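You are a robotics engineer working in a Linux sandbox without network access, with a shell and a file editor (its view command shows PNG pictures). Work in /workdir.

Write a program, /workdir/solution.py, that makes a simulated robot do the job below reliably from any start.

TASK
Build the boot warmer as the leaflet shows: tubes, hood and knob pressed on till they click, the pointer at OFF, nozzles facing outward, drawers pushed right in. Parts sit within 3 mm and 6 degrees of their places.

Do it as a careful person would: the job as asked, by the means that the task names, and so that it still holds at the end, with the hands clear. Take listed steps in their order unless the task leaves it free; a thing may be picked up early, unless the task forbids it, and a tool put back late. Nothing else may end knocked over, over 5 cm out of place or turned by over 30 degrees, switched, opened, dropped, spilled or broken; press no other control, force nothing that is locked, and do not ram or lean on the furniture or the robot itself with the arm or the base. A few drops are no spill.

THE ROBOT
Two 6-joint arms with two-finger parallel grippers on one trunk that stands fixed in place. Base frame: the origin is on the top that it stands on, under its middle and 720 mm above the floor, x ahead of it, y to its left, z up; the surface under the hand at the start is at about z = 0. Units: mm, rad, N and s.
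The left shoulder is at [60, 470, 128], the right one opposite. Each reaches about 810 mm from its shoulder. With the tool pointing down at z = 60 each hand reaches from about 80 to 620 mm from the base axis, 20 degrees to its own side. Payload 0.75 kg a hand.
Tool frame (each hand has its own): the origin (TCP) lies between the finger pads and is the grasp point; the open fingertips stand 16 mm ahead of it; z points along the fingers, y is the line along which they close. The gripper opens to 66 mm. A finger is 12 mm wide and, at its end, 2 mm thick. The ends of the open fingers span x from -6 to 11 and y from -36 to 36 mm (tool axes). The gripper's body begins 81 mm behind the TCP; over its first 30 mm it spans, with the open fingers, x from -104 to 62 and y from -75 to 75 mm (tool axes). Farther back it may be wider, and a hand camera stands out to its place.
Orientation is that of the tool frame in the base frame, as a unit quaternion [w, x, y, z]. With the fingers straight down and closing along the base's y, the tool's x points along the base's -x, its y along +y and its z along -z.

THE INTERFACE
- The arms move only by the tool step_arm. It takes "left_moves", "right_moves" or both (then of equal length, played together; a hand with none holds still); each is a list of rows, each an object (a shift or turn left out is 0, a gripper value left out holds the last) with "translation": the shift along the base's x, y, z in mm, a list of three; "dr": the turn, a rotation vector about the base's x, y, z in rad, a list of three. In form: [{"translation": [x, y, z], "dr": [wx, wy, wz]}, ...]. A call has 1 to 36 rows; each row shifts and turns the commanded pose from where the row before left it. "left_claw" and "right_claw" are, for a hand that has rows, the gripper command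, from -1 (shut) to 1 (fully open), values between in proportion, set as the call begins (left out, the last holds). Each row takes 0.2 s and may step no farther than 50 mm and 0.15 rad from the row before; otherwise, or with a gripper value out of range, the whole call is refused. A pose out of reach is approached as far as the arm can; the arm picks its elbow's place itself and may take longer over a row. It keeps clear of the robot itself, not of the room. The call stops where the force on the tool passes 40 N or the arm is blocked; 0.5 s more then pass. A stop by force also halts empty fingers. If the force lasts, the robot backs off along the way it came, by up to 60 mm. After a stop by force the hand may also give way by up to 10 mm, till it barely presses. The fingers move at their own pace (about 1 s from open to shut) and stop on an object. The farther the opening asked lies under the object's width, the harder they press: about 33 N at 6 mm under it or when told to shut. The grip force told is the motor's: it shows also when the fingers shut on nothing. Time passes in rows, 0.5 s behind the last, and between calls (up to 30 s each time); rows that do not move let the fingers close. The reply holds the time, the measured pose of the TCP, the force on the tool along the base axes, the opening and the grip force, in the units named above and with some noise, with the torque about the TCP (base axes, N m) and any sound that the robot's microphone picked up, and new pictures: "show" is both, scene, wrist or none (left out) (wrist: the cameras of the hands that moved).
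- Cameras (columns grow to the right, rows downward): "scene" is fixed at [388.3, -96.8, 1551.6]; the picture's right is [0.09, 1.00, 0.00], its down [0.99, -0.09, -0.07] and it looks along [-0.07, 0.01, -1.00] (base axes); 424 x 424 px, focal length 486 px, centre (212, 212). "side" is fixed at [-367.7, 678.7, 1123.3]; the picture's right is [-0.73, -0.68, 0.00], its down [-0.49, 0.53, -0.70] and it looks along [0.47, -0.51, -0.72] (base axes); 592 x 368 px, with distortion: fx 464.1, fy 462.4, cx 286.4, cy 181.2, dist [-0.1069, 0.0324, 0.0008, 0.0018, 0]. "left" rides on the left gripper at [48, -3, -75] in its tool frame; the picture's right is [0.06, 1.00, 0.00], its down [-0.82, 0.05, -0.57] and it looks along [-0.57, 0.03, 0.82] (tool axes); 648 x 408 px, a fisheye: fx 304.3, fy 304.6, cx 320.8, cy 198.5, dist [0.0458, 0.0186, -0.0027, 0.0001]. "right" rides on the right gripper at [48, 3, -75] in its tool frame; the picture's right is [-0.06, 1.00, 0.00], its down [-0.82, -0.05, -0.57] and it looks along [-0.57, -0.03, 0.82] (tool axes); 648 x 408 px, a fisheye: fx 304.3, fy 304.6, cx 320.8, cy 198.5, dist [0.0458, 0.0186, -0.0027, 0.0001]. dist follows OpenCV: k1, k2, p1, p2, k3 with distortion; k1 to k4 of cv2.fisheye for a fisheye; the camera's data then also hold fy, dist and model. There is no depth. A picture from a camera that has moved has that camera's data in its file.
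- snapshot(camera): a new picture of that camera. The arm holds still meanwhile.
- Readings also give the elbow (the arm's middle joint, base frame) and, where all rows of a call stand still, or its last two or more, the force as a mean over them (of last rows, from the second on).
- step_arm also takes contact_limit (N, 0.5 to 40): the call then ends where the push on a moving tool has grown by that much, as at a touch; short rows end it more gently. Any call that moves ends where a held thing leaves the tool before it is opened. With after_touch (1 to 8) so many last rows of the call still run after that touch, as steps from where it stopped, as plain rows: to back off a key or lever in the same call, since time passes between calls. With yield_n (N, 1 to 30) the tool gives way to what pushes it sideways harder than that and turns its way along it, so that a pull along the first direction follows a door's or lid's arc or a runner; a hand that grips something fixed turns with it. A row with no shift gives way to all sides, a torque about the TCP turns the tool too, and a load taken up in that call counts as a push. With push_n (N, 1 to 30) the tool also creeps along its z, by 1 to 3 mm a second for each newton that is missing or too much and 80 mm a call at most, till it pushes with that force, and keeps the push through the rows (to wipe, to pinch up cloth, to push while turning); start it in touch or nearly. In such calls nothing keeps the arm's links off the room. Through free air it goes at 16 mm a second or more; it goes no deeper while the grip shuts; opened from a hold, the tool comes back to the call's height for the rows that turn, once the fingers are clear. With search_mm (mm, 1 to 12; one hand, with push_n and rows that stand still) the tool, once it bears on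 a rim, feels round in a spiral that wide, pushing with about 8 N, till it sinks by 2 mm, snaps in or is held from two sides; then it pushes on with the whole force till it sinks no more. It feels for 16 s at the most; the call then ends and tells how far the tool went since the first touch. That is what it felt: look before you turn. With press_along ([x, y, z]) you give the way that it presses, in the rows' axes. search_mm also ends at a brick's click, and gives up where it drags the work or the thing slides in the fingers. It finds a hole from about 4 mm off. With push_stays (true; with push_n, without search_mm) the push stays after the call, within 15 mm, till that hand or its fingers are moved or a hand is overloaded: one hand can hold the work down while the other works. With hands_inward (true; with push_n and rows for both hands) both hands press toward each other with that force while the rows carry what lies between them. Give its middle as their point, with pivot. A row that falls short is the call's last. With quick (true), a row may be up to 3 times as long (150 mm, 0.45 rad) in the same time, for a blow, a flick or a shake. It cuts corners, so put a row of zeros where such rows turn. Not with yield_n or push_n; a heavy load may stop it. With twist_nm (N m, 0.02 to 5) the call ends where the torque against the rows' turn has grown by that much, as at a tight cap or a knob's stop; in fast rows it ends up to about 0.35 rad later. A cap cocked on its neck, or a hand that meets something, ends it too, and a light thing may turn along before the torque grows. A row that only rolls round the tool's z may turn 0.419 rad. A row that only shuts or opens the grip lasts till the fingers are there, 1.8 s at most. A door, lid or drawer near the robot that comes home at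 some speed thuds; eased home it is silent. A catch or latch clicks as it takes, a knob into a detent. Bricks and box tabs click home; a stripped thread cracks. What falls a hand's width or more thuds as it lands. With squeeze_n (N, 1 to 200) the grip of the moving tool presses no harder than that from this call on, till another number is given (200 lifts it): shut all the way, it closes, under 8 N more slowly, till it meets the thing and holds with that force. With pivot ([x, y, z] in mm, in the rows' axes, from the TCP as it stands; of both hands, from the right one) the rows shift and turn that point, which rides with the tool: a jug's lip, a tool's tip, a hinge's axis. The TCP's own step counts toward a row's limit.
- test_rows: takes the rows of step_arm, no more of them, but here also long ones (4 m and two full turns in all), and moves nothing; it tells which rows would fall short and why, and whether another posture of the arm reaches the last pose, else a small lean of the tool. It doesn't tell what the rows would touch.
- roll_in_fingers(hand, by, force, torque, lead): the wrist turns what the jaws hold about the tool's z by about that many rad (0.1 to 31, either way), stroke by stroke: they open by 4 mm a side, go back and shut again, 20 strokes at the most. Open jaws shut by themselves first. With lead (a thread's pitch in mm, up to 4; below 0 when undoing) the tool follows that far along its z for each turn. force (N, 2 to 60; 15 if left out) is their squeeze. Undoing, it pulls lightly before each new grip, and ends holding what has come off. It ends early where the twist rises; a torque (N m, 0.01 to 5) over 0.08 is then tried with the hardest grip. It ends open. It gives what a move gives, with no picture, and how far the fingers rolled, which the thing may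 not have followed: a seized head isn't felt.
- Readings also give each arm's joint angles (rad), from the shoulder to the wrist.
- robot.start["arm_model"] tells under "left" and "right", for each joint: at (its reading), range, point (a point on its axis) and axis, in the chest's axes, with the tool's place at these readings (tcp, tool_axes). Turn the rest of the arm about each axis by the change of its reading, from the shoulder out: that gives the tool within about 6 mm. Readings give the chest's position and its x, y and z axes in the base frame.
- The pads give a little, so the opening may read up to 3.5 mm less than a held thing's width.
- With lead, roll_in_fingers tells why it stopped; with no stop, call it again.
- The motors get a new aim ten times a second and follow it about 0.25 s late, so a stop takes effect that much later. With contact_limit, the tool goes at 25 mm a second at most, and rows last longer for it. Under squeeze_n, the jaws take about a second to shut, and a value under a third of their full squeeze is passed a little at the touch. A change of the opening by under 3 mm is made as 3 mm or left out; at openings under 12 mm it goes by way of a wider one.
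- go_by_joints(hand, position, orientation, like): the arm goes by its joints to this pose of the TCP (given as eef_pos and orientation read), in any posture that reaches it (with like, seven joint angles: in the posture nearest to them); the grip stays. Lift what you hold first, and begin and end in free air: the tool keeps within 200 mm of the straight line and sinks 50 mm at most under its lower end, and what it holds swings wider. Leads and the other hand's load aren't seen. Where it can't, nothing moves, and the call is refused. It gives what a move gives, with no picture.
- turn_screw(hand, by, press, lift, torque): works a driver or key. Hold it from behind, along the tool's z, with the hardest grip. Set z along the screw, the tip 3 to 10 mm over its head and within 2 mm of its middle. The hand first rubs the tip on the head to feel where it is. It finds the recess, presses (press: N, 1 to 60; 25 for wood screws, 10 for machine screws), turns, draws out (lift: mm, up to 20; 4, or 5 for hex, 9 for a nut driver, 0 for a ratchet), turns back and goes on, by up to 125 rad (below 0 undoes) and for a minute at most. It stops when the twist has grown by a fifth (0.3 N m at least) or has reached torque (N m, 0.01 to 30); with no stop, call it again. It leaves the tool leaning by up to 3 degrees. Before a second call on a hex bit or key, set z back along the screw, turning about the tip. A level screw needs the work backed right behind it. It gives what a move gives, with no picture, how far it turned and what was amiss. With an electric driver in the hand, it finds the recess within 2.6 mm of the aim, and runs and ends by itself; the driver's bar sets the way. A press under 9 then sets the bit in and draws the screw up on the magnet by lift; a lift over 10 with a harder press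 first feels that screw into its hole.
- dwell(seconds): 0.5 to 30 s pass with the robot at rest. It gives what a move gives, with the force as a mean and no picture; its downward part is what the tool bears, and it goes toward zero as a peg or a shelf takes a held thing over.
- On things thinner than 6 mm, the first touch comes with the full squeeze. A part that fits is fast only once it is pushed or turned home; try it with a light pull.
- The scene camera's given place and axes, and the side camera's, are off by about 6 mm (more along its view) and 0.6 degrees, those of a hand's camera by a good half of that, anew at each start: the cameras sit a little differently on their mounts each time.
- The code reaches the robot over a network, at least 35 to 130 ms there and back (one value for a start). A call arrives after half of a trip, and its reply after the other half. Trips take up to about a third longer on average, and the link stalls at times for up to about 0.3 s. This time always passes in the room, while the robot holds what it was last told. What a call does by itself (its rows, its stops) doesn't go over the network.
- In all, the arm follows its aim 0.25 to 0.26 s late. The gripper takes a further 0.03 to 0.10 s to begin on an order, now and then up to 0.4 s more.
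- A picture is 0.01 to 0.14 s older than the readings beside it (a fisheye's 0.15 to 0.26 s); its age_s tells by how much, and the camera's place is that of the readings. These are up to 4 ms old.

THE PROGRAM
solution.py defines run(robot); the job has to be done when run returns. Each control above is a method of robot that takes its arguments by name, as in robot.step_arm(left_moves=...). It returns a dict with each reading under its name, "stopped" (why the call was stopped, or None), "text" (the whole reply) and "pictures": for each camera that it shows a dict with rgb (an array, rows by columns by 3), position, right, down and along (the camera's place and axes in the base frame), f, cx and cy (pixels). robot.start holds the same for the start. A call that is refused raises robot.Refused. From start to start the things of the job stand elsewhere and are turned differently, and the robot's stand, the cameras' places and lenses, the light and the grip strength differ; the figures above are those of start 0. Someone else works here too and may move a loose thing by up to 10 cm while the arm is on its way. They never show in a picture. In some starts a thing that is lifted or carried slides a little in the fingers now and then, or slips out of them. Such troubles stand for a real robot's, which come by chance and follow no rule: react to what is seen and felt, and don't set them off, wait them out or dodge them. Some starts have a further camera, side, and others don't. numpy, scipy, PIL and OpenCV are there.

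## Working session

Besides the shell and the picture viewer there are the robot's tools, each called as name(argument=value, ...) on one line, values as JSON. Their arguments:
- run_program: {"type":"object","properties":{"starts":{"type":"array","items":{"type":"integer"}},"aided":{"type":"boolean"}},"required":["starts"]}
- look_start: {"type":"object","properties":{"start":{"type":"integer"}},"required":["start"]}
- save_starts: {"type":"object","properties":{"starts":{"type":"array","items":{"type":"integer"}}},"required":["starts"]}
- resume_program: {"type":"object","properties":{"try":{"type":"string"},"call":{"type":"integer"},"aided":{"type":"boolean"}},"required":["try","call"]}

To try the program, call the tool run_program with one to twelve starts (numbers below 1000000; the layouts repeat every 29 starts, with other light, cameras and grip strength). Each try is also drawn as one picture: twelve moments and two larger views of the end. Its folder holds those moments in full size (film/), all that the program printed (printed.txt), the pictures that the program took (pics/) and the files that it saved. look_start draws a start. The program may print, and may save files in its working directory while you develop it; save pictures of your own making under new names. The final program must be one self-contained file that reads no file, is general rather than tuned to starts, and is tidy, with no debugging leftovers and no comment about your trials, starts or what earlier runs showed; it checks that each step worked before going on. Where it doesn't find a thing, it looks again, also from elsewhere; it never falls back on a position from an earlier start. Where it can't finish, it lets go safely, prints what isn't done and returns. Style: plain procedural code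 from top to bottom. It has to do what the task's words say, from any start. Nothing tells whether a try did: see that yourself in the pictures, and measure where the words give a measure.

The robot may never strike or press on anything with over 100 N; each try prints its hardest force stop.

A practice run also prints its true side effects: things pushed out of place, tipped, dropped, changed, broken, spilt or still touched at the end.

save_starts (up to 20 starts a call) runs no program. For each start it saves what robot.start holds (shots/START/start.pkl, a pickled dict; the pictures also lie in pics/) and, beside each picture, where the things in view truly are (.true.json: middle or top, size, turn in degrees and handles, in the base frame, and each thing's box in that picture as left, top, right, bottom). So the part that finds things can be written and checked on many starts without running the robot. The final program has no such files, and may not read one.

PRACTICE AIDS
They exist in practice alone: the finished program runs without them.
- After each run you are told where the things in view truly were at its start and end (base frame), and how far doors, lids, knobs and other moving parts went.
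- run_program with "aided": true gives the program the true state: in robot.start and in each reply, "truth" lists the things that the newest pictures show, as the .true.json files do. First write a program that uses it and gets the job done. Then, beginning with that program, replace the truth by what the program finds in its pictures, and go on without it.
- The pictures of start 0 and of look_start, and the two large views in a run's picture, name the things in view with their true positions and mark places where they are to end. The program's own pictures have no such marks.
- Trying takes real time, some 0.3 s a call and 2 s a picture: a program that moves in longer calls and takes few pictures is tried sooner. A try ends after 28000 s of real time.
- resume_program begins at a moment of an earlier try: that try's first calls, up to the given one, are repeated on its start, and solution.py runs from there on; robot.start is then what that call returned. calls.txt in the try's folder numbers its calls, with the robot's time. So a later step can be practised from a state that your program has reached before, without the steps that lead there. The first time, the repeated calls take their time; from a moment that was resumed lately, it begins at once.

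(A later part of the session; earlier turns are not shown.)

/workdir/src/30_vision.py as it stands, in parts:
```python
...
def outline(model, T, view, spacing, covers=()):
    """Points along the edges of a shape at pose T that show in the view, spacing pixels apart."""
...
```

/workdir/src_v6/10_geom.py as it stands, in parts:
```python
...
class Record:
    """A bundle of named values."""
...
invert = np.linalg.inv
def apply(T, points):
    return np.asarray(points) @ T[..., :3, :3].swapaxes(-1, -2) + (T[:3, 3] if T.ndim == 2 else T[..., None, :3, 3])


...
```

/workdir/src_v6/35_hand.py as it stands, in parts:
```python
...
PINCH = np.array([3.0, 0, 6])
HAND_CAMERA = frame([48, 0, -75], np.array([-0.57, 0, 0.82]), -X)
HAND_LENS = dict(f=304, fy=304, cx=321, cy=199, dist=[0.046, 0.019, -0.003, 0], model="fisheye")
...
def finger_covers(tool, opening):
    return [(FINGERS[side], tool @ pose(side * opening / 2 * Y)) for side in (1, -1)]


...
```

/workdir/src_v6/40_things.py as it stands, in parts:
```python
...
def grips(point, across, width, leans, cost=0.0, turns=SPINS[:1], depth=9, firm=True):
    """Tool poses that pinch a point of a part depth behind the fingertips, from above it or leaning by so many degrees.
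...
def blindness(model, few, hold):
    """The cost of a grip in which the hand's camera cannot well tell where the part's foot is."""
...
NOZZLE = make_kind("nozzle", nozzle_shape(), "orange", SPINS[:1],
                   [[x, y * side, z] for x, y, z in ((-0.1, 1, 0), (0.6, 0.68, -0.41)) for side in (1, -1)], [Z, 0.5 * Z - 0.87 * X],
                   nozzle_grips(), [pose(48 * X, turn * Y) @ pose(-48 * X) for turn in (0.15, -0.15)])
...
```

```bash
cd /workdir; cat src/50_motion.py; cat dev/ed.py dev/run.py tmp/seg.sh tmp/q6.py
```

```text
# ---------------------------------------------------------------- keeping clear

BENCH_END, BENCH_BACK, LEAFLET_FOOT, TALLEST = 615.0, 370.0, 168.0, 175.0
HALVES = {"left": np.array([[-340, -50], [230, 630]]), "right": np.array([[-340, -630], [230, 50]])}


def prism_gap(out, above):
    return np.hypot(np.maximum(out, 0), np.maximum(above, 0)) + np.minimum(np.maximum(out, above), 0)


def support_gap(work, points):
    """How far points lie from the table, the board with its holders, and the base."""
    x, y, z = np.moveaxis(apply(invert(work.board).astype(points.dtype), points), -1, 0)
    gaps = [z, prism_gap(np.maximum(np.abs(x) - 145, np.abs(y) - 420), z - BOARD_TOP),
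            prism_gap(np.abs(np.hypot(x - 78, np.abs(np.abs(y) - 255) - 40) - 15.6) - 2.5, z - HOLDER_TOP),
            prism_gap(np.abs(np.hypot(np.abs(x - 67.5) - 37.5, np.abs(y) - 385) - 16.3) - 2.5, z - HOLDER_TOP)]
    x, y, z = np.moveaxis(apply(invert(work.base).astype(points.dtype), points), -1, 0)
    gaps += [prism_gap(np.hypot(np.maximum(np.abs(x) - 65, 0), np.maximum(np.abs(y) - 115, 0)) - 15, z - BASE_TOP),
             prism_gap(np.maximum(np.abs(x - 22) - 36, np.abs(y) - 25.5), z - WELL_TOP),
             prism_gap(np.hypot(x - SPINDLE[0], y) - 3, z - 90)]
    return np.minimum.reduce(gaps)


def backdrop_gap(points):
    """How far points lie from the two leaflets, which lean back behind the board, and from the cloth between them."""
    x, y, z = np.moveaxis(points, -1, 0)
    leaflets = prism_gap(np.minimum(170 - y, y + 105), np.maximum(0.81 * (LEAFLET_FOOT - x) + 0.59 * z, z - 280))
    return np.minimum(leaflets, np.hypot(np.hypot(x - 283, y - 12), z - 15) - 103)


def room_gap(work, points, leeway=0):
    """How far points lie from the leaflets and the cloth (given some leeway), the walls, and the robot's mast and feet."""
    x, y, z = np.moveaxis(points, -1, 0)
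    gaps = [backdrop_gap(points) + leeway, y + BENCH_END, BENCH_BACK - x, np.hypot(x - work.mast[0], y - work.mast[1]) - 60]
    for arm in work.arms.values():
        out = np.hypot(x - arm.stand[0, 3], y - arm.stand[1, 3])
        gaps += [prism_gap(out - 104, z - 20), prism_gap(out - 55, z - 170)]
    return np.minimum.reduce(gaps)


def guard_gap(qs, opening):
    """For each posture: how far the hand stays from the zone round the arm's foot that the robot's own guard may keep it out of."""
    x, y, z = np.moveaxis(apply(links(qs)[2], np.vstack([hand_points(opening), BODY_POINTS])), -1, 0)
    return prism_gap(np.hypot(np.maximum(np.abs(x) - 25, 0), np.maximum(np.abs(y) - 15, 0)) - 90, z + 40).min(1)


def part_cloud(work, but=()):
    """A search tree over the surfaces of the parts that lie or stand somewhere, with each point's normal and part."""
    parts = [part for part in work.parts if part not in but]
    tree = cKDTree(np.vstack([[[0, 0, -1000.0]], *[apply(part.T, part.kind.points) for part in parts]]), balanced_tree=False)
    normals = np.vstack([Z, *[part.kind.normals @ part.T[:3, :3].T for part in parts]])
    owners = np.repeat(np.array([None, *parts], object), [1, *[len(part.kind.points) for part in parts]])
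    return Record(tree=tree, normals=normals, owners=owners)


def nearest(cloud, points, reach):
    """For each point, the distance and the number of the cloud's nearest point; 100 and 0 where none is within reach."""
    distances, numbers = np.full(points.shape[:-1], 100.0), np.zeros(points.shape[:-1], int)
    low = points[..., 2] < cloud.tree.maxes[2] + reach
    distances[low], numbers[low] = cloud.tree.query(points[low], distance_upper_bound=reach)
    return np.minimum(distances, 100), numbers % cloud.tree.n


def gaps(work, arm, qs, opening, cloud, load=np.zeros((0, 3))):
    """For each posture: the least room toward fixed things, each arm point's room toward the nearest part, and that part."""
    elbow, wrist, tool = (arm.stand @ T for T in links(qs + arm.offsets))
    groups = [(hand_points(opening), tool, 0), (BODY_POINTS, tool, 7), (load, tool, 0),
              (FOREARM_POINTS, elbow, 42), (WRIST_POINTS, wrist, 45), ([-ELBOW_SET * X], elbow @ about(1, -qs[:, 2]), 48)]
    points = np.concatenate([apply(T, group) for group, T, _ in groups], 1)
    radii = np.concatenate([np.full(len(group), radius) for group, _, radius in groups])
    loose, numbers = np.concatenate([nearest(cloud, points[:, radii < 10], 28), nearest(cloud, points[:, radii > 10], 70)], 2)
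    points = points.astype(np.float32)
    fixed = np.minimum.reduce([support_gap(work, points), room_gap(work, points, 16 * (radii == 0)), points[..., 2] - work.unseen_height])
    return (fixed - radii).min(1), loose - radii, cloud.owners[numbers.astype(int)]


# ---------------------------------------------------------------- moving

class Trouble(Exception):
    """A step did not work."""


class NoWay(Trouble):
    """The arm has no free way to where it should go, and has not moved."""


def tool_pose(arm, q=None):
    return arm.stand @ links((arm.q if q is None else q) + arm.offsets)[2]


def solve(arm, T):
    return joints_for(invert(arm.stand) @ T) - arm.offsets


def strain(qs):
    """The cost of postures: it grows toward the joints' limits, most of all as the arm stretches, and is infinite beyond them."""
    room = np.minimum(qs - JOINT_LOW, JOINT_HIGH - qs)
    cost = (ramp(room, 0.4, 0) ** 2) @ [1, 1, 1.5, 1, 1.5, 1] + 4 * ramp(qs[..., 2] - JOINT_LOW[2], 0.18, 0)
    return np.where(room.min(-1) > 0, cost, np.inf)


def within_limits(qs):
    return (qs > JOINT_LOW - [0.09, 0.09, 0.02, 0.09, 0.09, 0.09]).all() and (qs < JOINT_HIGH + 0.09).all()


def take_readings(work, reply):
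    for arm in work.arms.values():
        arm.q, arm.opening = read_joints(reply, arm.hand), reply[arm.hand + "_opening"]
        arm.force, arm.torque = np.array([reply[arm.hand + "_ft_force"], reply[arm.hand + "_torque"]]) @ arm.stand[:3, :3].T


def listen(work, arm, reply):
    """Notes when the part nearest to the hand is heard to snap onto its seat, or to pop off it."""
    heard = " ".join(line for line in reply["text"].splitlines() if line.startswith("heard"))
    if "snap" in heard or "pop" in heard:
        at = (invert(work.base) @ tool_pose(arm))[:2, 3]
        seat = min((seat for seat in work.seats if seat.clicks), key=lambda seat: norm(seat.T[:2, 3] - at))
        seat.fast = heard.rfind("snap") > heard.rfind("pop")


def step(work, arm, rows, opening=None, **options):
    if opening is not None:
        options[arm.hand + "_claw"] = float(np.clip(opening / 33 - 1, -1, 1))
    try:
        reply = work.robot.step_arm(**{arm.hand + "_moves": rows}, **options)
    except work.robot.Refused as refusal:
        raise Trouble(str(refusal)) from None
    take_readings(work, reply)
    listen(work, arm, reply)
    if reply["stopped"]:
        arm.lead = np.zeros(6)
        raise Trouble(reply["stopped"])
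    return reply


def drive(work, arm, commands, picture=False, **options):
    """Moves the command as from the first of these postures through the others; returns the reply."""
    rows, start, tools = [], arm.q, links(np.array(commands))[2]
    for a, b in zip(tools, tools[1:]):
        shift, turn = b[:3, 3] - a[:3, 3], rotvec(b[:3, :3] @ a[:3, :3].T)
        count = int(max(norm(shift) / 49, norm(turn) / 0.148)) + 1
        rows += [{"translation": (shift / count).tolist(), "dr": (turn / count).tolist()}] * count
    rows += [{}, {}] * picture
    while len(rows) > 36:
        step(work, arm, rows[:34], **options)
        rows = rows[34:]
    reply = step(work, arm, rows, show="wrist" if picture else "none", **options)
    arm.lead = arm.lead + commands[-1] - commands[0] - (arm.q - start)
    return reply


def steer(work, arm, postures, touching=False, **options):
    """Goes through postures on straight lines in joint space, leading each joint by what its friction holds back.

    arm.lead is how far the command lies ahead of the joints. In free air, any more of it than friction explains is sag.
    """
    path = [arm.q]
    for q in postures:
        tools = links(np.linspace(path[-1], q, 21))[2]
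        turns = Rotation.from_matrix(tools[1:, :3, :3] @ tools[:-1, :3, :3].swapaxes(1, 2)).magnitude()
        effort = np.maximum(np.maximum(norm(np.diff(tools[:, :3, 3], axis=0)) / 34, turns / 0.115), np.abs(q - path[-1]).max() / 4)
        run = np.r_[0, np.cumsum(effort + 1e-9)]
        shares = np.interp(np.linspace(0, run[-1], int(run[-1]) + 2)[1:], run, np.linspace(0, 1, 21))
        path += list(path[-1] + shares[:, None] * (q - path[-1]))
    commands, lead = [arm.q], np.clip(arm.lead, -JOINT_SLACK, JOINT_SLACK) * (not touching)
    for before, after in zip(path, path[1:]):
        lead = np.where(np.abs(after - before) > 0.0012, np.sign(after - before) * JOINT_SLACK, lead)
        commands.append(after + lead - arm.lead)
    reply = drive(work, arm, commands, **options)
    if not touching:
        arm.lead = np.clip(arm.lead, -JOINT_SLACK, JOINT_SLACK)
    return reply


def glide(work, arm, T, pace=0.5, **options):
    """Takes the tool to the pose T on a straight line."""
    now = tool_pose(arm)
    shift, turn = T[:3, 3] - now[:3, 3], rotvec(now[:3, :3].T @ T[:3, :3])
    shares = np.linspace(0, 1, int(max(norm(shift) / (33 * pace), norm(turn) / (0.11 * pace))) + 2)[1:]
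    postures = solve(arm, np.array([pose(shift * share) @ now @ pose(turn=turn * share) for share in shares]))
    if np.abs(np.diff([arm.q, *postures], axis=0)).max() > 0.6 or (postures[:, 2] < 0.35).any():
        raise NoWay("the arm cannot go straight there")
    return steer(work, arm, postures, **options)


def settle(work, arm, T, point=np.zeros(3), within=(1, 1, 1), tries=6):
    """Corrects the tool's pose until a point that rides with it is this near its aim, along the board's axes."""
    for _ in range(tries):
        now = tool_pose(arm)
        miss = norm((apply(now, point) - apply(T, point)) / within)
        if miss < 1 and norm(rotvec(now[:3, :3] @ T[:3, :3].T)) < 0.015:
            return True
        if norm(arm.force) > 14:
            raise Trouble("something is in the way")
        glide(work, arm, T)
    return False


def rest_posture(arm, roll):
    """The arm drawn up over its own end of the bench."""
    return np.array([-0.3 * SIDE[arm.hand], -0.15, 1.25, 0, 1.7, roll])


def route(work, arm, goal, opening, load=np.zeros((0, 3)), but=()):
    """Postures on a short, free way to the posture goal, or None."""
    cloud = part_cloud(work, but)

    def room(qs):
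        fixed, loose, _ = gaps(work, arm, qs, opening, cloud, load)
        return np.minimum.reduce([fixed, loose.min(1), guard_gap(qs, opening) + 8])

    def length(a, b):
        return np.abs((a - b) * [500, 500, 400, 200, 250, 130]).sum(-1)

    def needed(qs):
        return np.minimum(np.minimum(ends[0] + climb * length(qs, arm.q), ends[1] + climb * length(qs, goal)) - 2, 10 + 100 * climb)

    def search(vias):
        vias = vias[strain(vias) < np.inf]
        stops = np.vstack([arm.q, goal, vias[room(vias) > needed(vias)]])
        lengths, checked = length(stops[:, None], stops) + 60, np.eye(len(stops), dtype=bool)
        for _ in range(150):
            before = dijkstra(lengths, indices=1, return_predecessors=True)[1]
            if before[0] < 0:
                break
            way = [0]
            while way[-1] != 1:
                way.append(before[way[-1]])
            for i, j in zip(way, way[1:]):
                qs = np.linspace(stops[i], stops[j], int(lengths[i, j] / 28) + 4)[1:-1]
                if not checked[i, j] and any((room(qs[k::4]) < needed(qs[k::4])).any() for k in (2, 0, 1, 3)):
                    lengths[i, j] = lengths[j, i] = 0
                    break
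                checked[i, j] = checked[j, i] = True
            else:
                return stops[way[1:]]
        return None

    ends, near, far = room(np.array([arm.q, goal])), [], []
    if ends[1] < -5 or not within_limits(goal):
        return None
    for q in (arm.q, goal):
        tool = tool_pose(arm, q)
        inward = unit(tool[:3, 3] * [-1, -1, 0])
        shifts = [45 * Z, 100 * Z, 170 * Z, -50 * tool[:3, 2], 60 * Z - 70 * tool[:3, 2], 150 * Z - 90 * tool[:3, 2], 90 * (Z + inward)]
        near += [via for via in solve(arm, np.array([pose(shift) @ tool for shift in shifts])) if np.abs(via - q).max() < 1.5]
        far += [np.r_[q[0], -0.5, 1.5, q[3:]], np.r_[q[0], -0.1, 1.2, q[3:]], np.r_[q[0], -0.1, 1.2, 0, 1.5, q[5]]]
        far += [rest_posture(arm, q[5]), np.r_[-0.7 * SIDE[arm.hand], -0.1, 1.2, q[3:]]]
    vias = np.array(near + far)
    for more, climb in ((0, 0.1), (20, 0.04), (50, 0.01)):
        others = np.vstack([[arm.q, goal] * 4, vias])[work.dice.integers(len(vias) + 8, size=more)]
        way = search(np.vstack([vias, others + work.dice.normal([0, -0.1, 0, 0, 0, 0], 0.2, (more, 6))]))
        if way is not None:
            return way
    return None


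def travel(work, arm, goal, opening=None, **options):
    """Takes the arm, with what it holds, through free air to the posture goal."""
    load = apply(arm.held.in_hand, arm.held.kind.few) if arm.held else np.zeros((0, 3))
    way = route(work, arm, goal, max(arm.opening, opening or 0), load, [arm.held])
    if way is None:
        raise NoWay("no free way")
    return steer(work, arm, way, opening=opening, **options)


def give(work, arm, force, torque=np.zeros(3)):
    """Shifts the command by as much as the joints give under this load on the tool."""
    now = tool_pose(arm)
    slopes = np.array([np.r_[(T - now)[:3, 3], 1000 * rotvec(T[:3, :3] @ now[:3, :3].T)] for T in tool_pose(arm, arm.q + 1e-3 * np.eye(6))])
    drive(work, arm, [arm.q, arm.q + slopes @ np.r_[force, torque] / JOINT_STIFFNESS])


def ease(work, arm):
    """Takes the load off the arm, in steps that do not overshoot."""
    steer(work, arm, [arm.q], touching=True)
    for _ in range(6):
        if norm(arm.force) > 4.5 or norm(arm.torque) > 0.3:
            give(work, arm, 0.7 * arm.force, 0.7 * arm.torque)
    arm.lead = np.zeros(6)
def sub(f,a,b,n=1):
    f='/workdir/src/'+[g for g in __import__('os').listdir('/workdir/src') if g.startswith(f)][0]
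    s=open(f).read(); assert s.count(a)>=1,(f,a); assert n==0 or s.count(a)==1,('many',f,a); open(f,'w').write(s.replace(a,b))
def redo(f,name,new):
    f='/workdir/src/'+[g for g in __import__('os').listdir('/workdir/src') if g.startswith(f)][0]
    s=open(f).read(); i=s.index('\ndef '+name+'(')+1; j=s.find('\n\n\n',i); j=len(s)-1 if j<0 else j
    open(f,'w').write(s[:i]+new.strip('\n')+s[j:] if new.strip() else s[:i].rstrip('\n')+s[j:])
exec(open('/workdir/dev/lib.py').read())
exec(open('/workdir/dev/logged.py').read().split("class Logged")[0])
def note(*a): print(*a)
def keep(*a): pass
def off(*a): return ''
def rdir(name): return glob.glob('/workdir/runs/%s*'%name)[0] if not os.path.isdir('/workdir/runs/'+name) else '/workdir/runs/'+name
def state(name,n):
    d=[d for d in loads(rdir(name)+'/check.pkl') if d['n']<=n][-1]
    steps=leaflet_steps(); work=Record(arms={h:Record(**a) for h,a in d['arms'].items()},parts=[],seats=[s for st in steps for s in st],steps=steps,dice=np.random.default_rng(0),**d['rest'])
    for nm,T,met,k in d['parts']:
        p=Record(kind=KN[nm],holds=KN[nm].holds,T=T,met=met,seat=None if k is None else work.seats[k]); work.parts.append(p)
        if p.seat: p.seat.part=p
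    for h,a in work.arms.items():
        if 'casts' not in vars(a): a.casts=[colour_cast(cv2.imread(f)[::4,::4,::-1].astype(np.float32).reshape(-1,3)+1) for f in (sorted(glob.glob(rdir(name)+'/pics/*_%s.png'%h))*25)[:25]]
    work.B=np.array([*[t for t in d['truth0'] if 'board' in t['name']][0]['centre'][:2],0]) if d['truth0'] else None
    return work
import json,functools
def logof(name):
    log=pickle.load(open(rdir(name)+'/log.pkl','rb')); n0=next(loads(rdir(name)+'/check.pkl'))['n'] if open(rdir(name)+'/out.txt').read(8)=='restored' else 0
    return [None]*n0+log
@functools.cache
def picsof(name):
    F=sorted(glob.glob(rdir(name)+'/pics/*_left.json')+glob.glob(rdir(name)+'/pics/*_right.json')); return F,np.array([[*j['position'],*j['along'],*j['down']] for j in map(json.load,map(open,F))])
def viewof(name,work,log,n):
    r=log[n-1][2]; h=[h for h in SIDE if h in r['pictures']][0]; arm=work.arms[h]; p=r['pictures'][h]; F,P=picsof(name)
    p=dict(p,rgb=cv2.imread(F[norm(P-[*p['position'],*p['along'],*p['down']]).argmin()][:-4]+'png')[...,::-1]); arm.q=read_joints(r,h); arm.opening=r[h+'_opening']
    v=look(arm,dict(pictures={h:p})); v.truth=r.get('truth'); v.hand=h; return v
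# usage: seg.sh RUN from to : log lines between call numbers
awk -v a=$2 -v b=$3 '/^== #/{n=substr($2,2)+0} n>=a&&n<=b' /workdir/runs/$1*/out.txt | grep -v "${SKIP:-feed\|  spot}" | cut -c1-${W:-165}
exec(open('/workdir/dev/run.py').read())
name=sys.argv[1]; log=logof(name); work=state(name,int(sys.argv[2])); V=[]
K=list(loads(rdir(name)+'/keep.pkl'))
for n in map(int,sys.argv[2:]):
    n=min(k['n'] for k in K if k['n']>=n); v=viewof(name,work,log,n)
    V.append(label(draw(v,[(KN[k['name']].model,k['T']) for k in K if k['n']==n and k['name'] in KN],1),str(n)))
sheet(V,2)
```

```bash
cd /workdir; ls runs/032_start129; grep -n "==\|!!\|END" runs/032_start129/out.txt | cut -c1-170
```

```text
calls.txt
check.pkl
film
film.png
keep.pkl
log.pkl
out.txt
pics
printed.txt
solution.py
66:== #37 t=183 drawer left cost 0.5 grip 1 from [-143.8  133.7   22.1] to seat [  0.  108.7  17.2]
143:== #82 t=280 cartridge right cost 2.8 grip 23 from [   5.4 -259.4   31.5] to flat [-188.   44.    0.]
186:== #112 t=329 drawer right cost 0.1 grip 1 from [-126.  -191.8   21.6] to seat [   0.2 -108.8   17.2]
285:== #169 t=400 cartridge right cost 0.6 grip 25 from [-186.3   49.    21.9] to seat [ 3.2 -0.1 59. ]
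335:== #201 t=446 cartridge left cost 1.2 grip 113 from [-67.3 251.3  31.1] to seat [40.8 -0.  59. ]
387:== #231 t=495 hood left cost 0.5 grip 48 from [-160.5  346.5   22.3] to seat [21.7  0.2 79. ]
451:== #273 t=552 knob right cost 0.5 grip 335 from [-104.6 -345.4   17.7] to seat [-46.1  -0.1  79.5]
506:== #307 t=602 long tube left cost 0.9 grip 103 from [ 55.5 421.6  24.7] to seat [43.3 94.9 79. ]
557:== #339 t=648 long tube right cost 1.3 grip 40 from [ 113.4 -437.7   22.8] to seat [ 42.9 -95.7  79. ]
603:== #366 t=693 short tube right cost 1.0 grip 40 from [ -33.9 -437.6   23.8] to seat [-43.   94.6  79. ]
659:== #401 t=756 short tube left cost 1.1 grip 6 from [-11.  375.1  27.4] to seat [-43.  -95.3  79. ]
713:== #435 t=811 nozzle left cost 0.1 grip 4 from [ 93.2 215.2  49.3] to seat [-43.   95.1 159.7]
760:== #463 t=860 nozzle left cost 3.8 grip 494 from [100.3 315.   24.1] to seat [ 42.9  95.3 219.7]
814:== #497 t=916 nozzle right cost 10.6 grip 481 from [ 155.7 -286.3   20.4] to flat [ -33.7 -233.    32.9]
852:== #523 t=968 nozzle right cost 2.9 grip 722 from [ -15.7 -253.4   31.5] to seat [-43.8 -94.4 159.7]
999:!! TROUBLE #607 it does not go in
1234:== #757 t=1556 nozzle right cost 12.1 grip 487 from [159.4 -98.5  18.1] to flat [ -43.  -257.7   32.9]
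1273:== #783 t=1613 nozzle right cost 3.0 grip 469 from [ -17.3 -242.2   31. ] to seat [-43.  -93.8 159.7]
1489:!! GAVE UP Traceback (most recent call last):
1498:END #950 t=2336 cpu=389 mem=325 ['nozzle']
```

```bash
cd /workdir; sed -n 852,1240p runs/032_start129/out.txt | grep -v "feed\|press\|eased" | cut -c1-175 | head -190
```

```text
== #523 t=968 nozzle right cost 2.9 grip 722 from [ -15.7 -253.4   31.5] to seat [-43.8 -94.4 159.7]
   #524 None ['head pan, tilt: [-0.065, 0.958]']
   #525 None ['head pan, tilt: [-0.065, 0.958]']
   seen 0.54 [-0.3  0.3  0.1 -0.1 -0.3 -1.5] err[ 0.2 -0.7 -0. ] yaw -16/-16 tilt 114/115
   #526 None ['head pan, tilt: [-0.065, 0.958]']
   #527 None ['head pan, tilt: [-0.065, 0.958]']
   seen 0.45 [ 0.2 -0.3  0.1  0.2 -0.3  0.2] err[ 0.4 -1.   0.2] yaw -16/-16 tilt 115/115
   #528 None ['head pan, tilt: [-0.065, 0.958]']
   #529 None ['head pan, tilt: [-0.065, 0.958]']
   at [ 0.2  0.1 -0.6 -0.9  0.5 -0.6] [0.7 0.4 2.4]
   #530 None ['head pan, tilt: [-0.065, 0.958]']
   shut 26.7 28.742665000000006 [ 2.4 -0.9  3.3]
   #531 None ['head pan, tilt: [-0.065, 0.958]']
   #532 None ['head pan, tilt: [-0.065, 0.958]']
   #533 None ['head pan, tilt: [-0.065, 0.958]']
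   #534 None ['head pan, tilt: [-0.065, 0.958]']
   held 0.46 145 [-0.4  0.4 -0.5 -0.7 -0.2 -0. ] open 26.7 err[ 1.9  0.9 -0.5] yaw -15/-12 tilt 114/116
   #535 None ['head pan, tilt: [-0.065, 0.958]']
   held 0.48 184 [-0.1  0.1  0.5 -0.   0.2 -0.2] open 26.7 err[-1.6 -1.5 -1.4] yaw -88/-89 tilt 1/4
   support 0.48 651 [ 0.2  0.  -0.1  0.5  0.1  0.1] 2
   #536 None ['head pan, tilt: [-0.065, 0.958]']
   held 0.52 209 [-0.1  0.1  0.2  0.1  0.1 -0.1] open 26.7 err[-2.3 -0.9 -0.7] yaw -90/-91 tilt 1/4
   support 0.43 1470 [ 0.3  0.1 -0.   0.4 -0.2  0.2] 2
   #537 None ['head pan, tilt: [-0.065, 0.958]']
   mouth [0. 0.] [ 0.   0.2 19.8] [ 3.   1.1 -1.8]
   #538 None ['head pan, tilt: [-0.065, 0.958]']
   #539 None ['head pan, tilt: [-0.065, 0.958]']
   #540 None ['the right tool went since the first touch: [1.8, 3.7, -0.8]', 'head pan, tilt: [-0.065, 0.958]']
   #541 None ['head pan, tilt: [-0.065, 0.958]']
      felt [ 1.6  4.3 -0.6] [ 0.9  5.2 13.4] [ 1.3  0.4 -1.1]
   #542 None ['head pan, tilt: [-0.065, 0.958]']
   #543 None ['head pan, tilt: [-0.065, 0.958]']
   #544 None ['head pan, tilt: [-0.065, 0.958]']
   #545 None ['head pan, tilt: [-0.065, 0.958]']
   #546 None ['head pan, tilt: [-0.065, 0.958]']
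   #547 None ['head pan, tilt: [-0.065, 0.958]']
   held 0.48 208 [ 0.   1.5  0.   0.2  0.2 -0.2] open 26.5 err[-2.2 -1.4 -1. ] yaw -89/-88 tilt 2/8
   support 0.43 1524 [ 0.3  0.1 -0.   0.4 -0.5  0.3] 2
   #548 None ['head pan, tilt: [-0.065, 0.958]']
   #549 None ['head pan, tilt: [-0.065, 0.958]']
   mouth [-1.5  0. ] [-0.3  0.2 19.8] [ 0.9 -0.2  1. ]
   #550 None ['head pan, tilt: [-0.065, 0.958]']
   #551 None ['head pan, tilt: [-0.065, 0.958]']
   #552 None ['head pan, tilt: [-0.065, 0.958]']
   #553 None ['the right tool went since the first touch: [0.7, 1.2, -0.1]', 'head pan, tilt: [-0.065, 0.958]']
   #554 None ['head pan, tilt: [-0.065, 0.958]']
      felt [ 0.3  1.2 -0.2] [ 2.9  3.8 13.8] [ 0.8  0.7 -0.2]
   #555 None ['head pan, tilt: [-0.065, 0.958]']
   #556 None ['head pan, tilt: [-0.065, 0.958]']
   #557 None ['head pan, tilt: [-0.065, 0.958]']
   #558 None ['head pan, tilt: [-0.065, 0.958]']
   held 0.50 225 [ 0.   1.9 -0.2  0.3  0.1 -0.1] open 26.2 err[-2.8 -1.8 -0.9] yaw -89/-88 tilt 2/9
   support 0.43 1482 [ 0.2  0.1 -0.   0.5 -0.4  0.4] 2
   #559 None ['head pan, tilt: [-0.065, 0.958]']
   #560 None ['head pan, tilt: [-0.065, 0.958]']
   #561 None ['head pan, tilt: [-0.065, 0.958]']
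   #562 None ['head pan, tilt: [-0.065, 0.958]']
   #563 None ['head pan, tilt: [-0.065, 0.958]']
   #564 None ['head pan, tilt: [-0.065, 0.958]']
   mouth [1.5 0. ] [-1.2 -0.1 22.4] [-0.   0.  -3.1]
   #565 None ['head pan, tilt: [-0.065, 0.958]']
   #566 None ['head pan, tilt: [-0.065, 0.958]']
   #567 None ['head pan, tilt: [-0.065, 0.958]']
   #568 None ['the right tool went since the first touch: [-0.2, -0.6, -0.4]', 'head pan, tilt: [-0.065, 0.958]']
   #569 None ['head pan, tilt: [-0.065, 0.958]']
      felt [ 0.5  0.2 -0.1] [ 0.2  0.2 13.4] [ 1.4 -0.2 -0.1]
   #570 None ['head pan, tilt: [-0.065, 0.958]']
   #571 None ['head pan, tilt: [-0.065, 0.958]']
   #572 None ['head pan, tilt: [-0.065, 0.958]']
   #573 None ['head pan, tilt: [-0.065, 0.958]']
   #574 None ['head pan, tilt: [-0.065, 0.958]']
   #575 None ['head pan, tilt: [-0.065, 0.958]']
   held 0.49 225 [ 0.1  0.3 -0.2 -0.1 -0.   0.1] open 26.2 err[-2.9 -1.5 -1.2] yaw -90/-89 tilt 0/9
   support 0.41 1584 [ 0.1  0.1 -0.   0.4 -0.5  1.2] 2
   #576 None ['head pan, tilt: [-0.065, 0.958]']
   #577 None ['head pan, tilt: [-0.065, 0.958]']
   mouth [ 0.  -1.5] [-0.  -0.1 21.2] [ 0.3 -0.4  0.7]
   #578 None ['head pan, tilt: [-0.065, 0.958]']
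   #579 None ['head pan, tilt: [-0.065, 0.958]']
   #580 None ['head pan, tilt: [-0.065, 0.958]']
   #581 None ['the right tool went since the first touch: [0.2, 0.2, -0.4]', 'head pan, tilt: [-0.065, 0.958]']
   #582 None ['head pan, tilt: [-0.065, 0.958]']
      felt [ 0.   0.6 -0.2] [ 1.2  0.7 12.3] [ 1.   0.4 -0.6]
   #583 None ['head pan, tilt: [-0.065, 0.958]']
   #584 None ['head pan, tilt: [-0.065, 0.958]']
   #585 None ['head pan, tilt: [-0.065, 0.958]']
   #586 None ['head pan, tilt: [-0.065, 0.958]']
   #587 None ['head pan, tilt: [-0.065, 0.958]']
   #588 None ['head pan, tilt: [-0.065, 0.958]']
   #589 None ['head pan, tilt: [-0.065, 0.958]']
   held 0.50 235 [ 0.1  0.2 -0.2  0.1  0.  -0.1] open 26.2 err[-2.7 -1.3 -0.9] yaw -90/-88 tilt 0/9
   support 0.44 1554 [ 0.2 -0.  -0.   0.2 -0.7  0.7] 2
   #590 None ['head pan, tilt: [-0.065, 0.958]']
   #591 None ['head pan, tilt: [-0.065, 0.958]']
   #592 None ['head pan, tilt: [-0.065, 0.958]']
   #593 None ['head pan, tilt: [-0.065, 0.958]']
   mouth [0.  1.5] [ 0.3 -0.2 21.2] [0.7 0.5 1.7]
   #594 None ['head pan, tilt: [-0.065, 0.958]']
   #595 None ['head pan, tilt: [-0.065, 0.958]']
   #596 None ['head pan, tilt: [-0.065, 0.958]']
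   #597 None ['head pan, tilt: [-0.065, 0.958]']
   #598 None ['the right tool went since the first touch: [-0.4, -0.5, -0.1]', 'head pan, tilt: [-0.065, 0.958]']
   #599 None ['head pan, tilt: [-0.065, 0.958]']
      felt [-0.4 -0.5 -0.2] [-0.8  1.4 14.3] [1.4 1.  0.1]
   #600 None ['head pan, tilt: [-0.065, 0.958]']
   #601 None ['head pan, tilt: [-0.065, 0.958]']
   #602 None ['head pan, tilt: [-0.065, 0.958]']
   #603 None ['head pan, tilt: [-0.065, 0.958]']
   #604 None ['head pan, tilt: [-0.065, 0.958]']
   #605 None ['head pan, tilt: [-0.065, 0.958]']
   #606 None ['head pan, tilt: [-0.065, 0.958]']
   #607 None ['head pan, tilt: [-0.065, 0.958]']
!! TROUBLE #607 it does not go in
   #608 None ['head pan, tilt: [-0.065, 0.958]']
   #609 None ['head pan, tilt: [-0.065, 0.958]']
   held 0.48 220 [-0.   0.1 -0.1 -0.1  0.1 -0. ] open 26.2 err[-3.  -1.7 -1.5] yaw -90/-88 tilt 1/10
   #610 None ['head pan, tilt: [-0.065, 0.958]']
   held 0.52 242 [ 0.4  1.1  0.1  0.9 -0.2 -0.3] open 26.0 err[-3.7 -2.1 -0.5] yaw -90/-88 tilt 1/10
   support 0.70 459 [-0.   0.1 -0.   0.2 -0.3 -0.4] 2
   #611 None ['head pan, tilt: [-0.065, 0.958]']
   held 0.52 254 [-0.   0.1  0.1  0.   0.  -0. ] open 26.2 err[-3.  -2.  -0.2] yaw -90/-89 tilt 0/10
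   support 0.64 996 [ 0.1 -0.  -0.1 -0.  -1.  -0.3] 2
   #612 None ['head pan, tilt: [-0.065, 0.958]']
   #613 None ['head pan, tilt: [-0.065, 0.958]']
   #614 None ['head pan, tilt: [-0.065, 0.958]']
   #615 None ['head pan, tilt: [-0.065, 0.958]']
   #616 None ['head pan, tilt: [-0.065, 0.958]']
   #617 None ['head pan, tilt: [-0.065, 0.958]']
   mouth [0. 0.] [ 0.  -0.7 22.1] [-0.7 -0.5 -1.3]
   #618 None ['head pan, tilt: [-0.065, 0.958]']
   #619 None ['head pan, tilt: [-0.065, 0.958]']
   #620 None ['head pan, tilt: [-0.065, 0.958]']
   #621 None ['the right tool went since the first touch: [-0.8, -0.6, -0.6]', 'head pan, tilt: [-0.065, 0.958]']
   #622 None ['head pan, tilt: [-0.065, 0.958]']
      felt [-0.6  0.2 -0.1] [ 0.7  1.5 15.4] [ 1.4 -0.7 -0.1]
   #623 None ['head pan, tilt: [-0.065, 0.958]']
   #624 None ['head pan, tilt: [-0.065, 0.958]']
   #625 None ['head pan, tilt: [-0.065, 0.958]']
   #626 None ['head pan, tilt: [-0.065, 0.958]']
   held 0.51 242 [ 0.2  0.  -0.1 -0.1 -0.1  0. ] open 26.0 err[-3.7 -1.2 -0.2] yaw -90/-89 tilt 0/10
   support 0.61 1128 [-0.  -0.1 -0.1 -0.2 -0.1  0.3] 2
   #627 None ['head pan, tilt: [-0.065, 0.958]']
   #628 None ['head pan, tilt: [-0.065, 0.958]']
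   #629 None ['head pan, tilt: [-0.065, 0.958]']
   #630 None ['head pan, tilt: [-0.065, 0.958]']
   mouth [-1.5  0. ] [-0.2  0.2 20.7] [-2.8 -1.1  0.2]
   #631 None ['head pan, tilt: [-0.065, 0.958]']
   #632 None ['head pan, tilt: [-0.065, 0.958]']
   #633 None ['head pan, tilt: [-0.065, 0.958]']
   #634 None ['the right tool went since the first touch: [-2.2, 0.6, 0.0]', 'head pan, tilt: [-0.065, 0.958]']
   #635 None ['head pan, tilt: [-0.065, 0.958]']
      felt [-1.2  1.   0.1] [-3.   1.3 15.1] [ 1.4  0.  -2.4]
   #636 None ['head pan, tilt: [-0.065, 0.958]']
   #637 None ['head pan, tilt: [-0.065, 0.958]']
   #638 None ['head pan, tilt: [-0.065, 0.958]']
   #639 None ['head pan, tilt: [-0.065, 0.958]']
   held 0.53 255 [ 0.1  0.1 -0.  -0.  -0.1  0.1] open 26.0 err[-3.  -1.5 -0.3] yaw -90/-89 tilt 0/10
   support 0.61 1086 [ 0.1 -0.1 -0.1 -0.2 -0.7  0.1] 2
   #640 None ['head pan, tilt: [-0.065, 0.958]']
   #641 None ['head pan, tilt: [-0.065, 0.958]']
   #642 None ['head pan, tilt: [-0.065, 0.958]']
   #643 None ['head pan, tilt: [-0.065, 0.958]']
   #644 None ['head pan, tilt: [-0.065, 0.958]']
   #645 None ['head pan, tilt: [-0.065, 0.958]']
   mouth [1.5 0. ] [-1.2  0.  20.9] [-3.5 -1.6 -1.7]
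   #646 None ['head pan, tilt: [-0.065, 0.958]']
   #647 None ['head pan, tilt: [-0.065, 0.958]']
   #648 None ['the right tool went since the first touch: [0.7, 0.6, -0.4]', 'head pan, tilt: [-0.065, 0.958]']
   #649 None ['head pan, tilt: [-0.065, 0.958]']
   #650 None ['head pan, tilt: [-0.065, 0.958]']
      felt [0.7 2.1 0.1] [ 1.2  2.1 14.4] [ 1.6 -0.8  0.4]
   #651 None ['head pan, tilt: [-0.065, 0.958]']
   #652 None ['head pan, tilt: [-0.065, 0.958]']
   #653 None ['head pan, tilt: [-0.065, 0.958]']
   #654 None ['head pan, tilt: [-0.065, 0.958]']
   held 0.52 255 [ 0.1  0.1 -0.  -0.  -0.1  0. ] open 26.0 err[-4.2 -1.4 -0.2] yaw -90/-89 tilt 0/10
   support 0.61 1095 [-0.  -0.1  0.  -0.3  0.3  0.2] 2
   #655 None ['head pan, tilt: [-0.065, 0.958]']
   #656 None ['head pan, tilt: [-0.065, 0.958]']
   mouth [ 0.  -1.5] [-0.2  0.2 21.7] [-0.3 -1.1  1. ]
   #657 None ['head pan, tilt: [-0.065, 0.958]']
   #658 None ['head pan, tilt: [-0.065, 0.958]']
   #659 None ['head pan, tilt: [-0.065, 0.958]']
   #660 None ['head pan, tilt: [-0.065, 0.958]']
   #661 None ['the right tool went since the first touch: [2.9, 2.0, 0.7]', 'head pan, tilt: [-0.065, 0.958]']
   #662 None ['head pan, tilt: [-0.065, 0.958]']
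      felt [2.7 1.6 0.5] [ 4.3  2.5 15.5] [ 1.5  0.2 -0.9]
   #663 None ['head pan, tilt: [-0.065, 0.958]']
   #664 None ['head pan, tilt: [-0.065, 0.958]']
   #665 None ['head pan, tilt: [-0.065, 0.958]']
```

```bash
cd /workdir; cat > tmp/s2.py <<'E'
import re,glob,collections
rows=[]
for d in sorted(glob.glob('/workdir/runs/0[23]*_start*')):
    run=int(d.split('/')[-1][:3])
    if run<27: continue
    try: L=open(d+'/out.txt').read().split('\n== #')
    except: continue
    for seg in L[1:]:
        m=re.match(r'(\d+) t=\d+ nozzle (\w+) cost ([\d.]+) grip (\d+) .* to (\w+)',seg)
        if m and m.group(5)=='seat' and 'mouth' in seg:
            rows.append((int(m.group(4)),seg.count('   mouth'),'TROUBLE' in seg,d.split('/')[-1],m.group(1)))
by=collections.defaultdict(list)
for g,n,t,d,k in rows: by[g].append((n,t))
exec(open('/workdir/dev/run.py').read())
H=NOZZLE.holds
for g in sorted(by):
    if g<len(H.rows):
        T=H.grips[g]; eye=apply(T,HAND_CAMERA[:3,3]); 
        print(g,'cost %.1f'%H.costs[g],'pinch',apply(T,PINCH).round(),'z',T[:3,2].round(2),'eye',eye.round(),' '.join('%d%s'%(n,'!'*t) for n,t in by[g]))
    else: print(g,by[g])
E
export OMP_NUM_THREADS=1 OPENBLAS_NUM_THREADS=1; python3 tmp/s2.py | cut -c1-200
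```

```text
2 cost 0.3 pinch [ 2.  0. 24.] z [ 0.  0. -1.] eye [-43.   0. 105.] 1 1 1
4 cost 0.0 pinch [ 2.  0. 24.] z [-0.3  0.  -1. ] eye [-21.   0. 114.] 1 1 1 1 1 1 1 1 1 1 1 1 1 1 1 1 1 1 1 1 1 1 1 1 1 1 1 1 1 1 1 1 1 1 1 1 1 1 1 1 1 1 1 1 1 1 1 1 1 1 1 1 1 1 1 1 1 1 1
6 cost 0.1 pinch [ 2.  0. 24.] z [-0.5  0.  -0.9] eye [  4.   0. 117.] 1 1 1 1 1 1 1 1 1 1 1 1 1 1 1 1 1
54 cost 0.7 pinch [ 0.  0. 10.] z [ 0.2 -0.8 -0.5] eye [-12.  46.  90.] 1
56 cost 1.0 pinch [ 0.  0. 10.] z [ 0.2 -0.9 -0.3] eye [-17.  64.  75.] 1 1 1
63 cost 0.7 pinch [ 0.  0. 10.] z [ 0.4 -0.8 -0.5] eye [-24.  41.  90.] 1
65 cost 1.0 pinch [ 0.  0. 10.] z [ 0.5 -0.8 -0.3] eye [-33.  58.  75.] 1 1 1
142 cost 0.4 pinch [ 0.  0. 10.] z [ 0.3  0.3 -0.9] eye [ -1.  -1. 103.] 1
154 cost 0.7 pinch [ 0.  0. 10.] z [ 0.4  0.8 -0.5] eye [-24. -41.  90.] 1
156 cost 1.0 pinch [ 0.  0. 10.] z [ 0.5  0.8 -0.3] eye [-33. -58.  75.] 1
162 cost 0.7 pinch [ 0.  0. 10.] z [ 0.2  0.8 -0.5] eye [-12. -46.  90.] 1 1 1
163 cost 1.0 pinch [ 0.  0. 10.] z [ 0.2  0.9 -0.3] eye [-17. -64.  75.] 1 1 1 1 1 1! 1 1 1 1 1
166 cost 1.3 pinch [ 0.  0. 10.] z [ 0.3  1.  -0. ] eye [-21. -78. -34.] 1
169 cost 1.0 pinch [ 0.  0. 10.] z [ 0.   1.  -0.3] eye [ -0. -67.  75.] 1 1 1
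170 cost 1.0 pinch [ 0.  0. 10.] z [ 0.   1.  -0.3] eye [ -0. -90. -12.] 1
180 cost 1.0 pinch [ 0.  0. 10.] z [-0.5  0.8 -0.3] eye [ 33. -58.  75.] 1
229 cost 0.4 pinch [ 2.  0. 25.] z [ 0.6 -0.  -0.8] eye [-82.   0.  64.] 1 1 1 1
231 cost 0.5 pinch [ 2.  0. 25.] z [ 0.8 -0.  -0.6] eye [-89.   0.  41.] 1 1 1 1
233 cost 0.7 pinch [ 2.  0. 25.] z [ 0.9 -0.  -0.4] eye [-90.   0.  17.] 1 1 1
266 cost 0.5 pinch [11.  0. 35.] z [ 0.1 -0.4 -0.9] eye [-37.  46. 100.] 1
274 cost 1.2 pinch [11.  0. 35.] z [ 0.9 -0.4 -0.1] eye [-75.  17.   5.] 1
276 cost 0.5 pinch [11.  0. 35.] z [-0.4 -0.  -0.9] eye [  0.   0. 127.] 1
278 cost 0.4 pinch [11.  0. 35.] z [-0.1 -0.  -1. ] eye [-23.   0. 122.] 1 1 1 1
286 cost 1.0 pinch [11.  0. 35.] z [ 0.8 -0.  -0.5] eye [-82.   0.  41.] 1 1
288 cost 1.3 pinch [11.  0. 35.] z [ 1.  -0.  -0.2] eye [-78.   0.   9.] 1
291 cost 0.6 pinch [11.  0. 35.] z [ 0.1  0.4 -0.9] eye [ 49. -24. 117.] 1 1
293 cost 0.6 pinch [11.  0. 35.] z [ 0.3  0.5 -0.8] eye [-54. -45.  83.] 1
469 cost 2.1 pinch [ 4.  2. 10.] z [-0.9 -0.5 -0. ] eye [ 74.  43. -34.] 1 1 1 1 1
488 cost 1.8 pinch [ 0.  4. 12.] z [-0.  -1.  -0.3] eye [ 0. 71. 76.] 1
491 cost 2.1 pinch [ 0.  4. 10.] z [-0. -1. -0.] eye [  0.  85. -34.] 1
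494 cost 1.5 pinch [-1.  4. 13.] z [ 0.2 -0.8 -0.5] eye [-13.  50.  92.] 1 1
496 cost 1.8 pinch [-1.  4. 12.] z [ 0.2 -0.9 -0.3] eye [-18.  69.  76.] 1 1 1
506 cost 1.8 pinch [-2.  4. 12.] z [ 0.5 -0.8 -0.3] eye [-35.  61.  76.] 1
566 cost 1.8 pinch [-4. -1. 12.] z [ 0.9  0.2 -0.3] eye [-69. -18.  76.] 1
577 cost 1.5 pinch [-3. -2. 13.] z [ 0.8  0.4 -0.5] eye [-84. -48.  14.] 1
597 cost 1.5 pinch [-2. -3. 13.] z [ 0.4  0.8 -0.5] eye [-48. -84.  14.] 1
604 cost 1.5 pinch [-1. -4. 13.] z [ 0.2  0.8 -0.5] eye [-13. -50.  92.] 1 1
605 cost 1.5 pinch [-1. -4. 13.] z [ 0.2  0.8 -0.5] eye [-25. -93.  14.] 1
612 cost 1.5 pinch [-0. -4. 13.] z [ 0.   0.9 -0.5] eye [ -0. -52.  92.] 1
613 cost 1.8 pinch [-0. -4. 12.] z [ 0.   1.  -0.3] eye [ -0. -71.  76.] 1
619 cost 1.8 pinch [ 1. -4. 12.] z [-0.2  0.9 -0.3] eye [ 18. -69.  76.] 1 3 1
622 cost 2.1 pinch [ 1. -4. 10.] z [-0.3  1.  -0. ] eye [ 22. -83. -34.] 1 1
625 cost 1.8 pinch [ 2. -4. 12.] z [-0.5  0.8 -0.3] eye [ 35. -61.  76.] 1
637 cost 2.1 pinch [ 4. -2. 10.] z [-0.9  0.5 -0. ] eye [ 74. -43. -34.] 1 1 1 1 1
677 cost 1.4 pinch [-1.  2. 27.] z [ 0.7 -0.5 -0.6] eye [-81.  47.  39.] 1 1 1 1
722 cost 2.1 pinch [15.  1. 36.] z [-0.9 -0.2 -0.2] eye [89.  2. 92.] 1 1 3 12!
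724 cost 2.3 pinch [15.  2. 35.] z [-0.9 -0.3  0.1] eye [99. 14. 72.] 1 1 1
736 cost 1.7 pinch [10.  4. 37.] z [ 0.3 -0.9 -0.4] eye [-51.  74.  42.] 1
740 cost 1.3 pinch [12.  2. 40.] z [-0.2 -0.3 -0.9] eye [-15.  46. 116.] 1 1
790 cost 2.3 pinch [15. -2. 35.] z [-0.9  0.3  0.1] eye [ 99. -14.  72.] 1 1
791 cost 2.4 pinch [15. -2. 35.] z [-0.9  0.3  0.1] eye [ 82. -46. -10.] 1
824 cost 4.3 pinch [28.  3. 42.] z [-0.8 -0.6  0.1] eye [116.  25.  61.] 1 1 1
```

```bash
cd /workdir; cat >> tmp/s2.py <<'E'
print()
for g in sorted(by):
    if g<len(H.rows):
        hold=H.rows[g]
        view = Record(colour=np.zeros((408, 648)), lens=HAND_LENS, camera=HAND_CAMERA, covers=finger_covers(np.eye(4), hold.width))
        line=outline(NOZZLE.model, invert(hold.T), view, 4); rims=line.outer!=line.inner; z=line.points[rims,2]
        print(g,'blind %.2f'%blindness(NOZZLE.model,NOZZLE.few,hold),'spigot',(z<-.5).sum(),'collar',((z>-.5)&(z<13.5)).sum(),'bend',(z>13.5).sum(),len(by[g]),max(by[g]))
E
export OMP_NUM_THREADS=1 OPENBLAS_NUM_THREADS=1; python3 tmp/s2.py | sed -n '/^$/,$p' | cut -c1-200; python3 tmp/q6.py 032_start129 536 589
```

```text
2 blind 0.28 spigot 0 collar 40 bend 113 3 (1, False)
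4 blind 0.00 spigot 0 collar 31 bend 117 59 (1, False)
6 blind 0.00 spigot 0 collar 26 bend 150 17 (1, False)
54 blind 0.00 spigot 12 collar 49 bend 141 1 (1, False)
56 blind 0.00 spigot 22 collar 55 bend 124 3 (1, False)
63 blind 0.00 spigot 12 collar 51 bend 110 1 (1, False)
65 blind 0.00 spigot 22 collar 54 bend 110 3 (1, False)
142 blind 0.00 spigot 0 collar 34 bend 149 1 (1, False)
154 blind 0.00 spigot 12 collar 51 bend 112 1 (1, False)
156 blind 0.00 spigot 22 collar 54 bend 109 1 (1, False)
162 blind 0.00 spigot 12 collar 49 bend 142 3 (1, False)
163 blind 0.00 spigot 22 collar 55 bend 124 11 (1, True)
166 blind 0.00 spigot 51 collar 91 bend 45 1 (1, False)
169 blind 0.00 spigot 22 collar 54 bend 137 3 (1, False)
170 blind 0.00 spigot 46 collar 85 bend 51 1 (1, False)
180 blind 0.00 spigot 22 collar 52 bend 155 1 (1, False)
229 blind 0.00 spigot 27 collar 55 bend 91 4 (1, False)
231 blind 0.00 spigot 34 collar 54 bend 80 4 (1, False)
233 blind 0.00 spigot 41 collar 53 bend 69 3 (1, False)
266 blind 0.00 spigot 14 collar 45 bend 108 1 (1, False)
274 blind 0.00 spigot 24 collar 124 bend 70 1 (1, False)
276 blind 0.00 spigot 0 collar 45 bend 135 1 (1, False)
278 blind 0.00 spigot 0 collar 39 bend 109 4 (1, False)
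286 blind 0.23 spigot 10 collar 57 bend 85 2 (1, False)
288 blind 0.21 spigot 16 collar 121 bend 71 1 (1, False)
291 blind 0.15 spigot 0 collar 7 bend 141 2 (1, False)
293 blind 0.03 spigot 20 collar 51 bend 112 1 (1, False)
469 blind 0.00 spigot 49 collar 86 bend 87 5 (1, False)
488 blind 0.00 spigot 22 collar 53 bend 133 1 (1, False)
491 blind 0.00 spigot 48 collar 86 bend 41 1 (1, False)
494 blind 0.00 spigot 13 collar 49 bend 133 2 (1, False)
496 blind 0.00 spigot 22 collar 52 bend 119 3 (1, False)
506 blind 0.00 spigot 22 collar 54 bend 101 1 (1, False)
566 blind 0.00 spigot 22 collar 57 bend 81 1 (1, False)
577 blind 0.00 spigot 40 collar 49 bend 70 1 (1, False)
597 blind 0.00 spigot 40 collar 50 bend 56 1 (1, False)
604 blind 0.00 spigot 13 collar 47 bend 134 2 (1, False)
605 blind 0.00 spigot 40 collar 50 bend 56 1 (1, False)
612 blind 0.00 spigot 13 collar 46 bend 138 1 (1, False)
613 blind 0.00 spigot 22 collar 52 bend 133 1 (1, False)
619 blind 0.00 spigot 22 collar 51 bend 137 3 (3, False)
622 blind 0.00 spigot 48 collar 88 bend 50 2 (1, False)
625 blind 0.00 spigot 22 collar 50 bend 143 1 (1, False)
637 blind 0.00 spigot 48 collar 85 bend 88 5 (1, False)
677 blind 0.00 spigot 35 collar 51 bend 76 4 (1, False)
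722 blind 0.16 spigot 11 collar 0 bend 171 4 (12, True)
724 blind 0.00 spigot 16 collar 27 bend 176 3 (1, False)
736 blind 0.00 spigot 28 collar 51 bend 98 1 (1, False)
740 blind 0.00 spigot 2 collar 37 bend 104 2 (1, False)
790 blind 0.00 spigot 16 collar 27 bend 179 2 (1, False)
791 blind 0.11 spigot 26 collar 80 bend 153 1 (1, False)
824 blind 0.39 spigot 0 collar 14 bend 140 3 (1, False)
```

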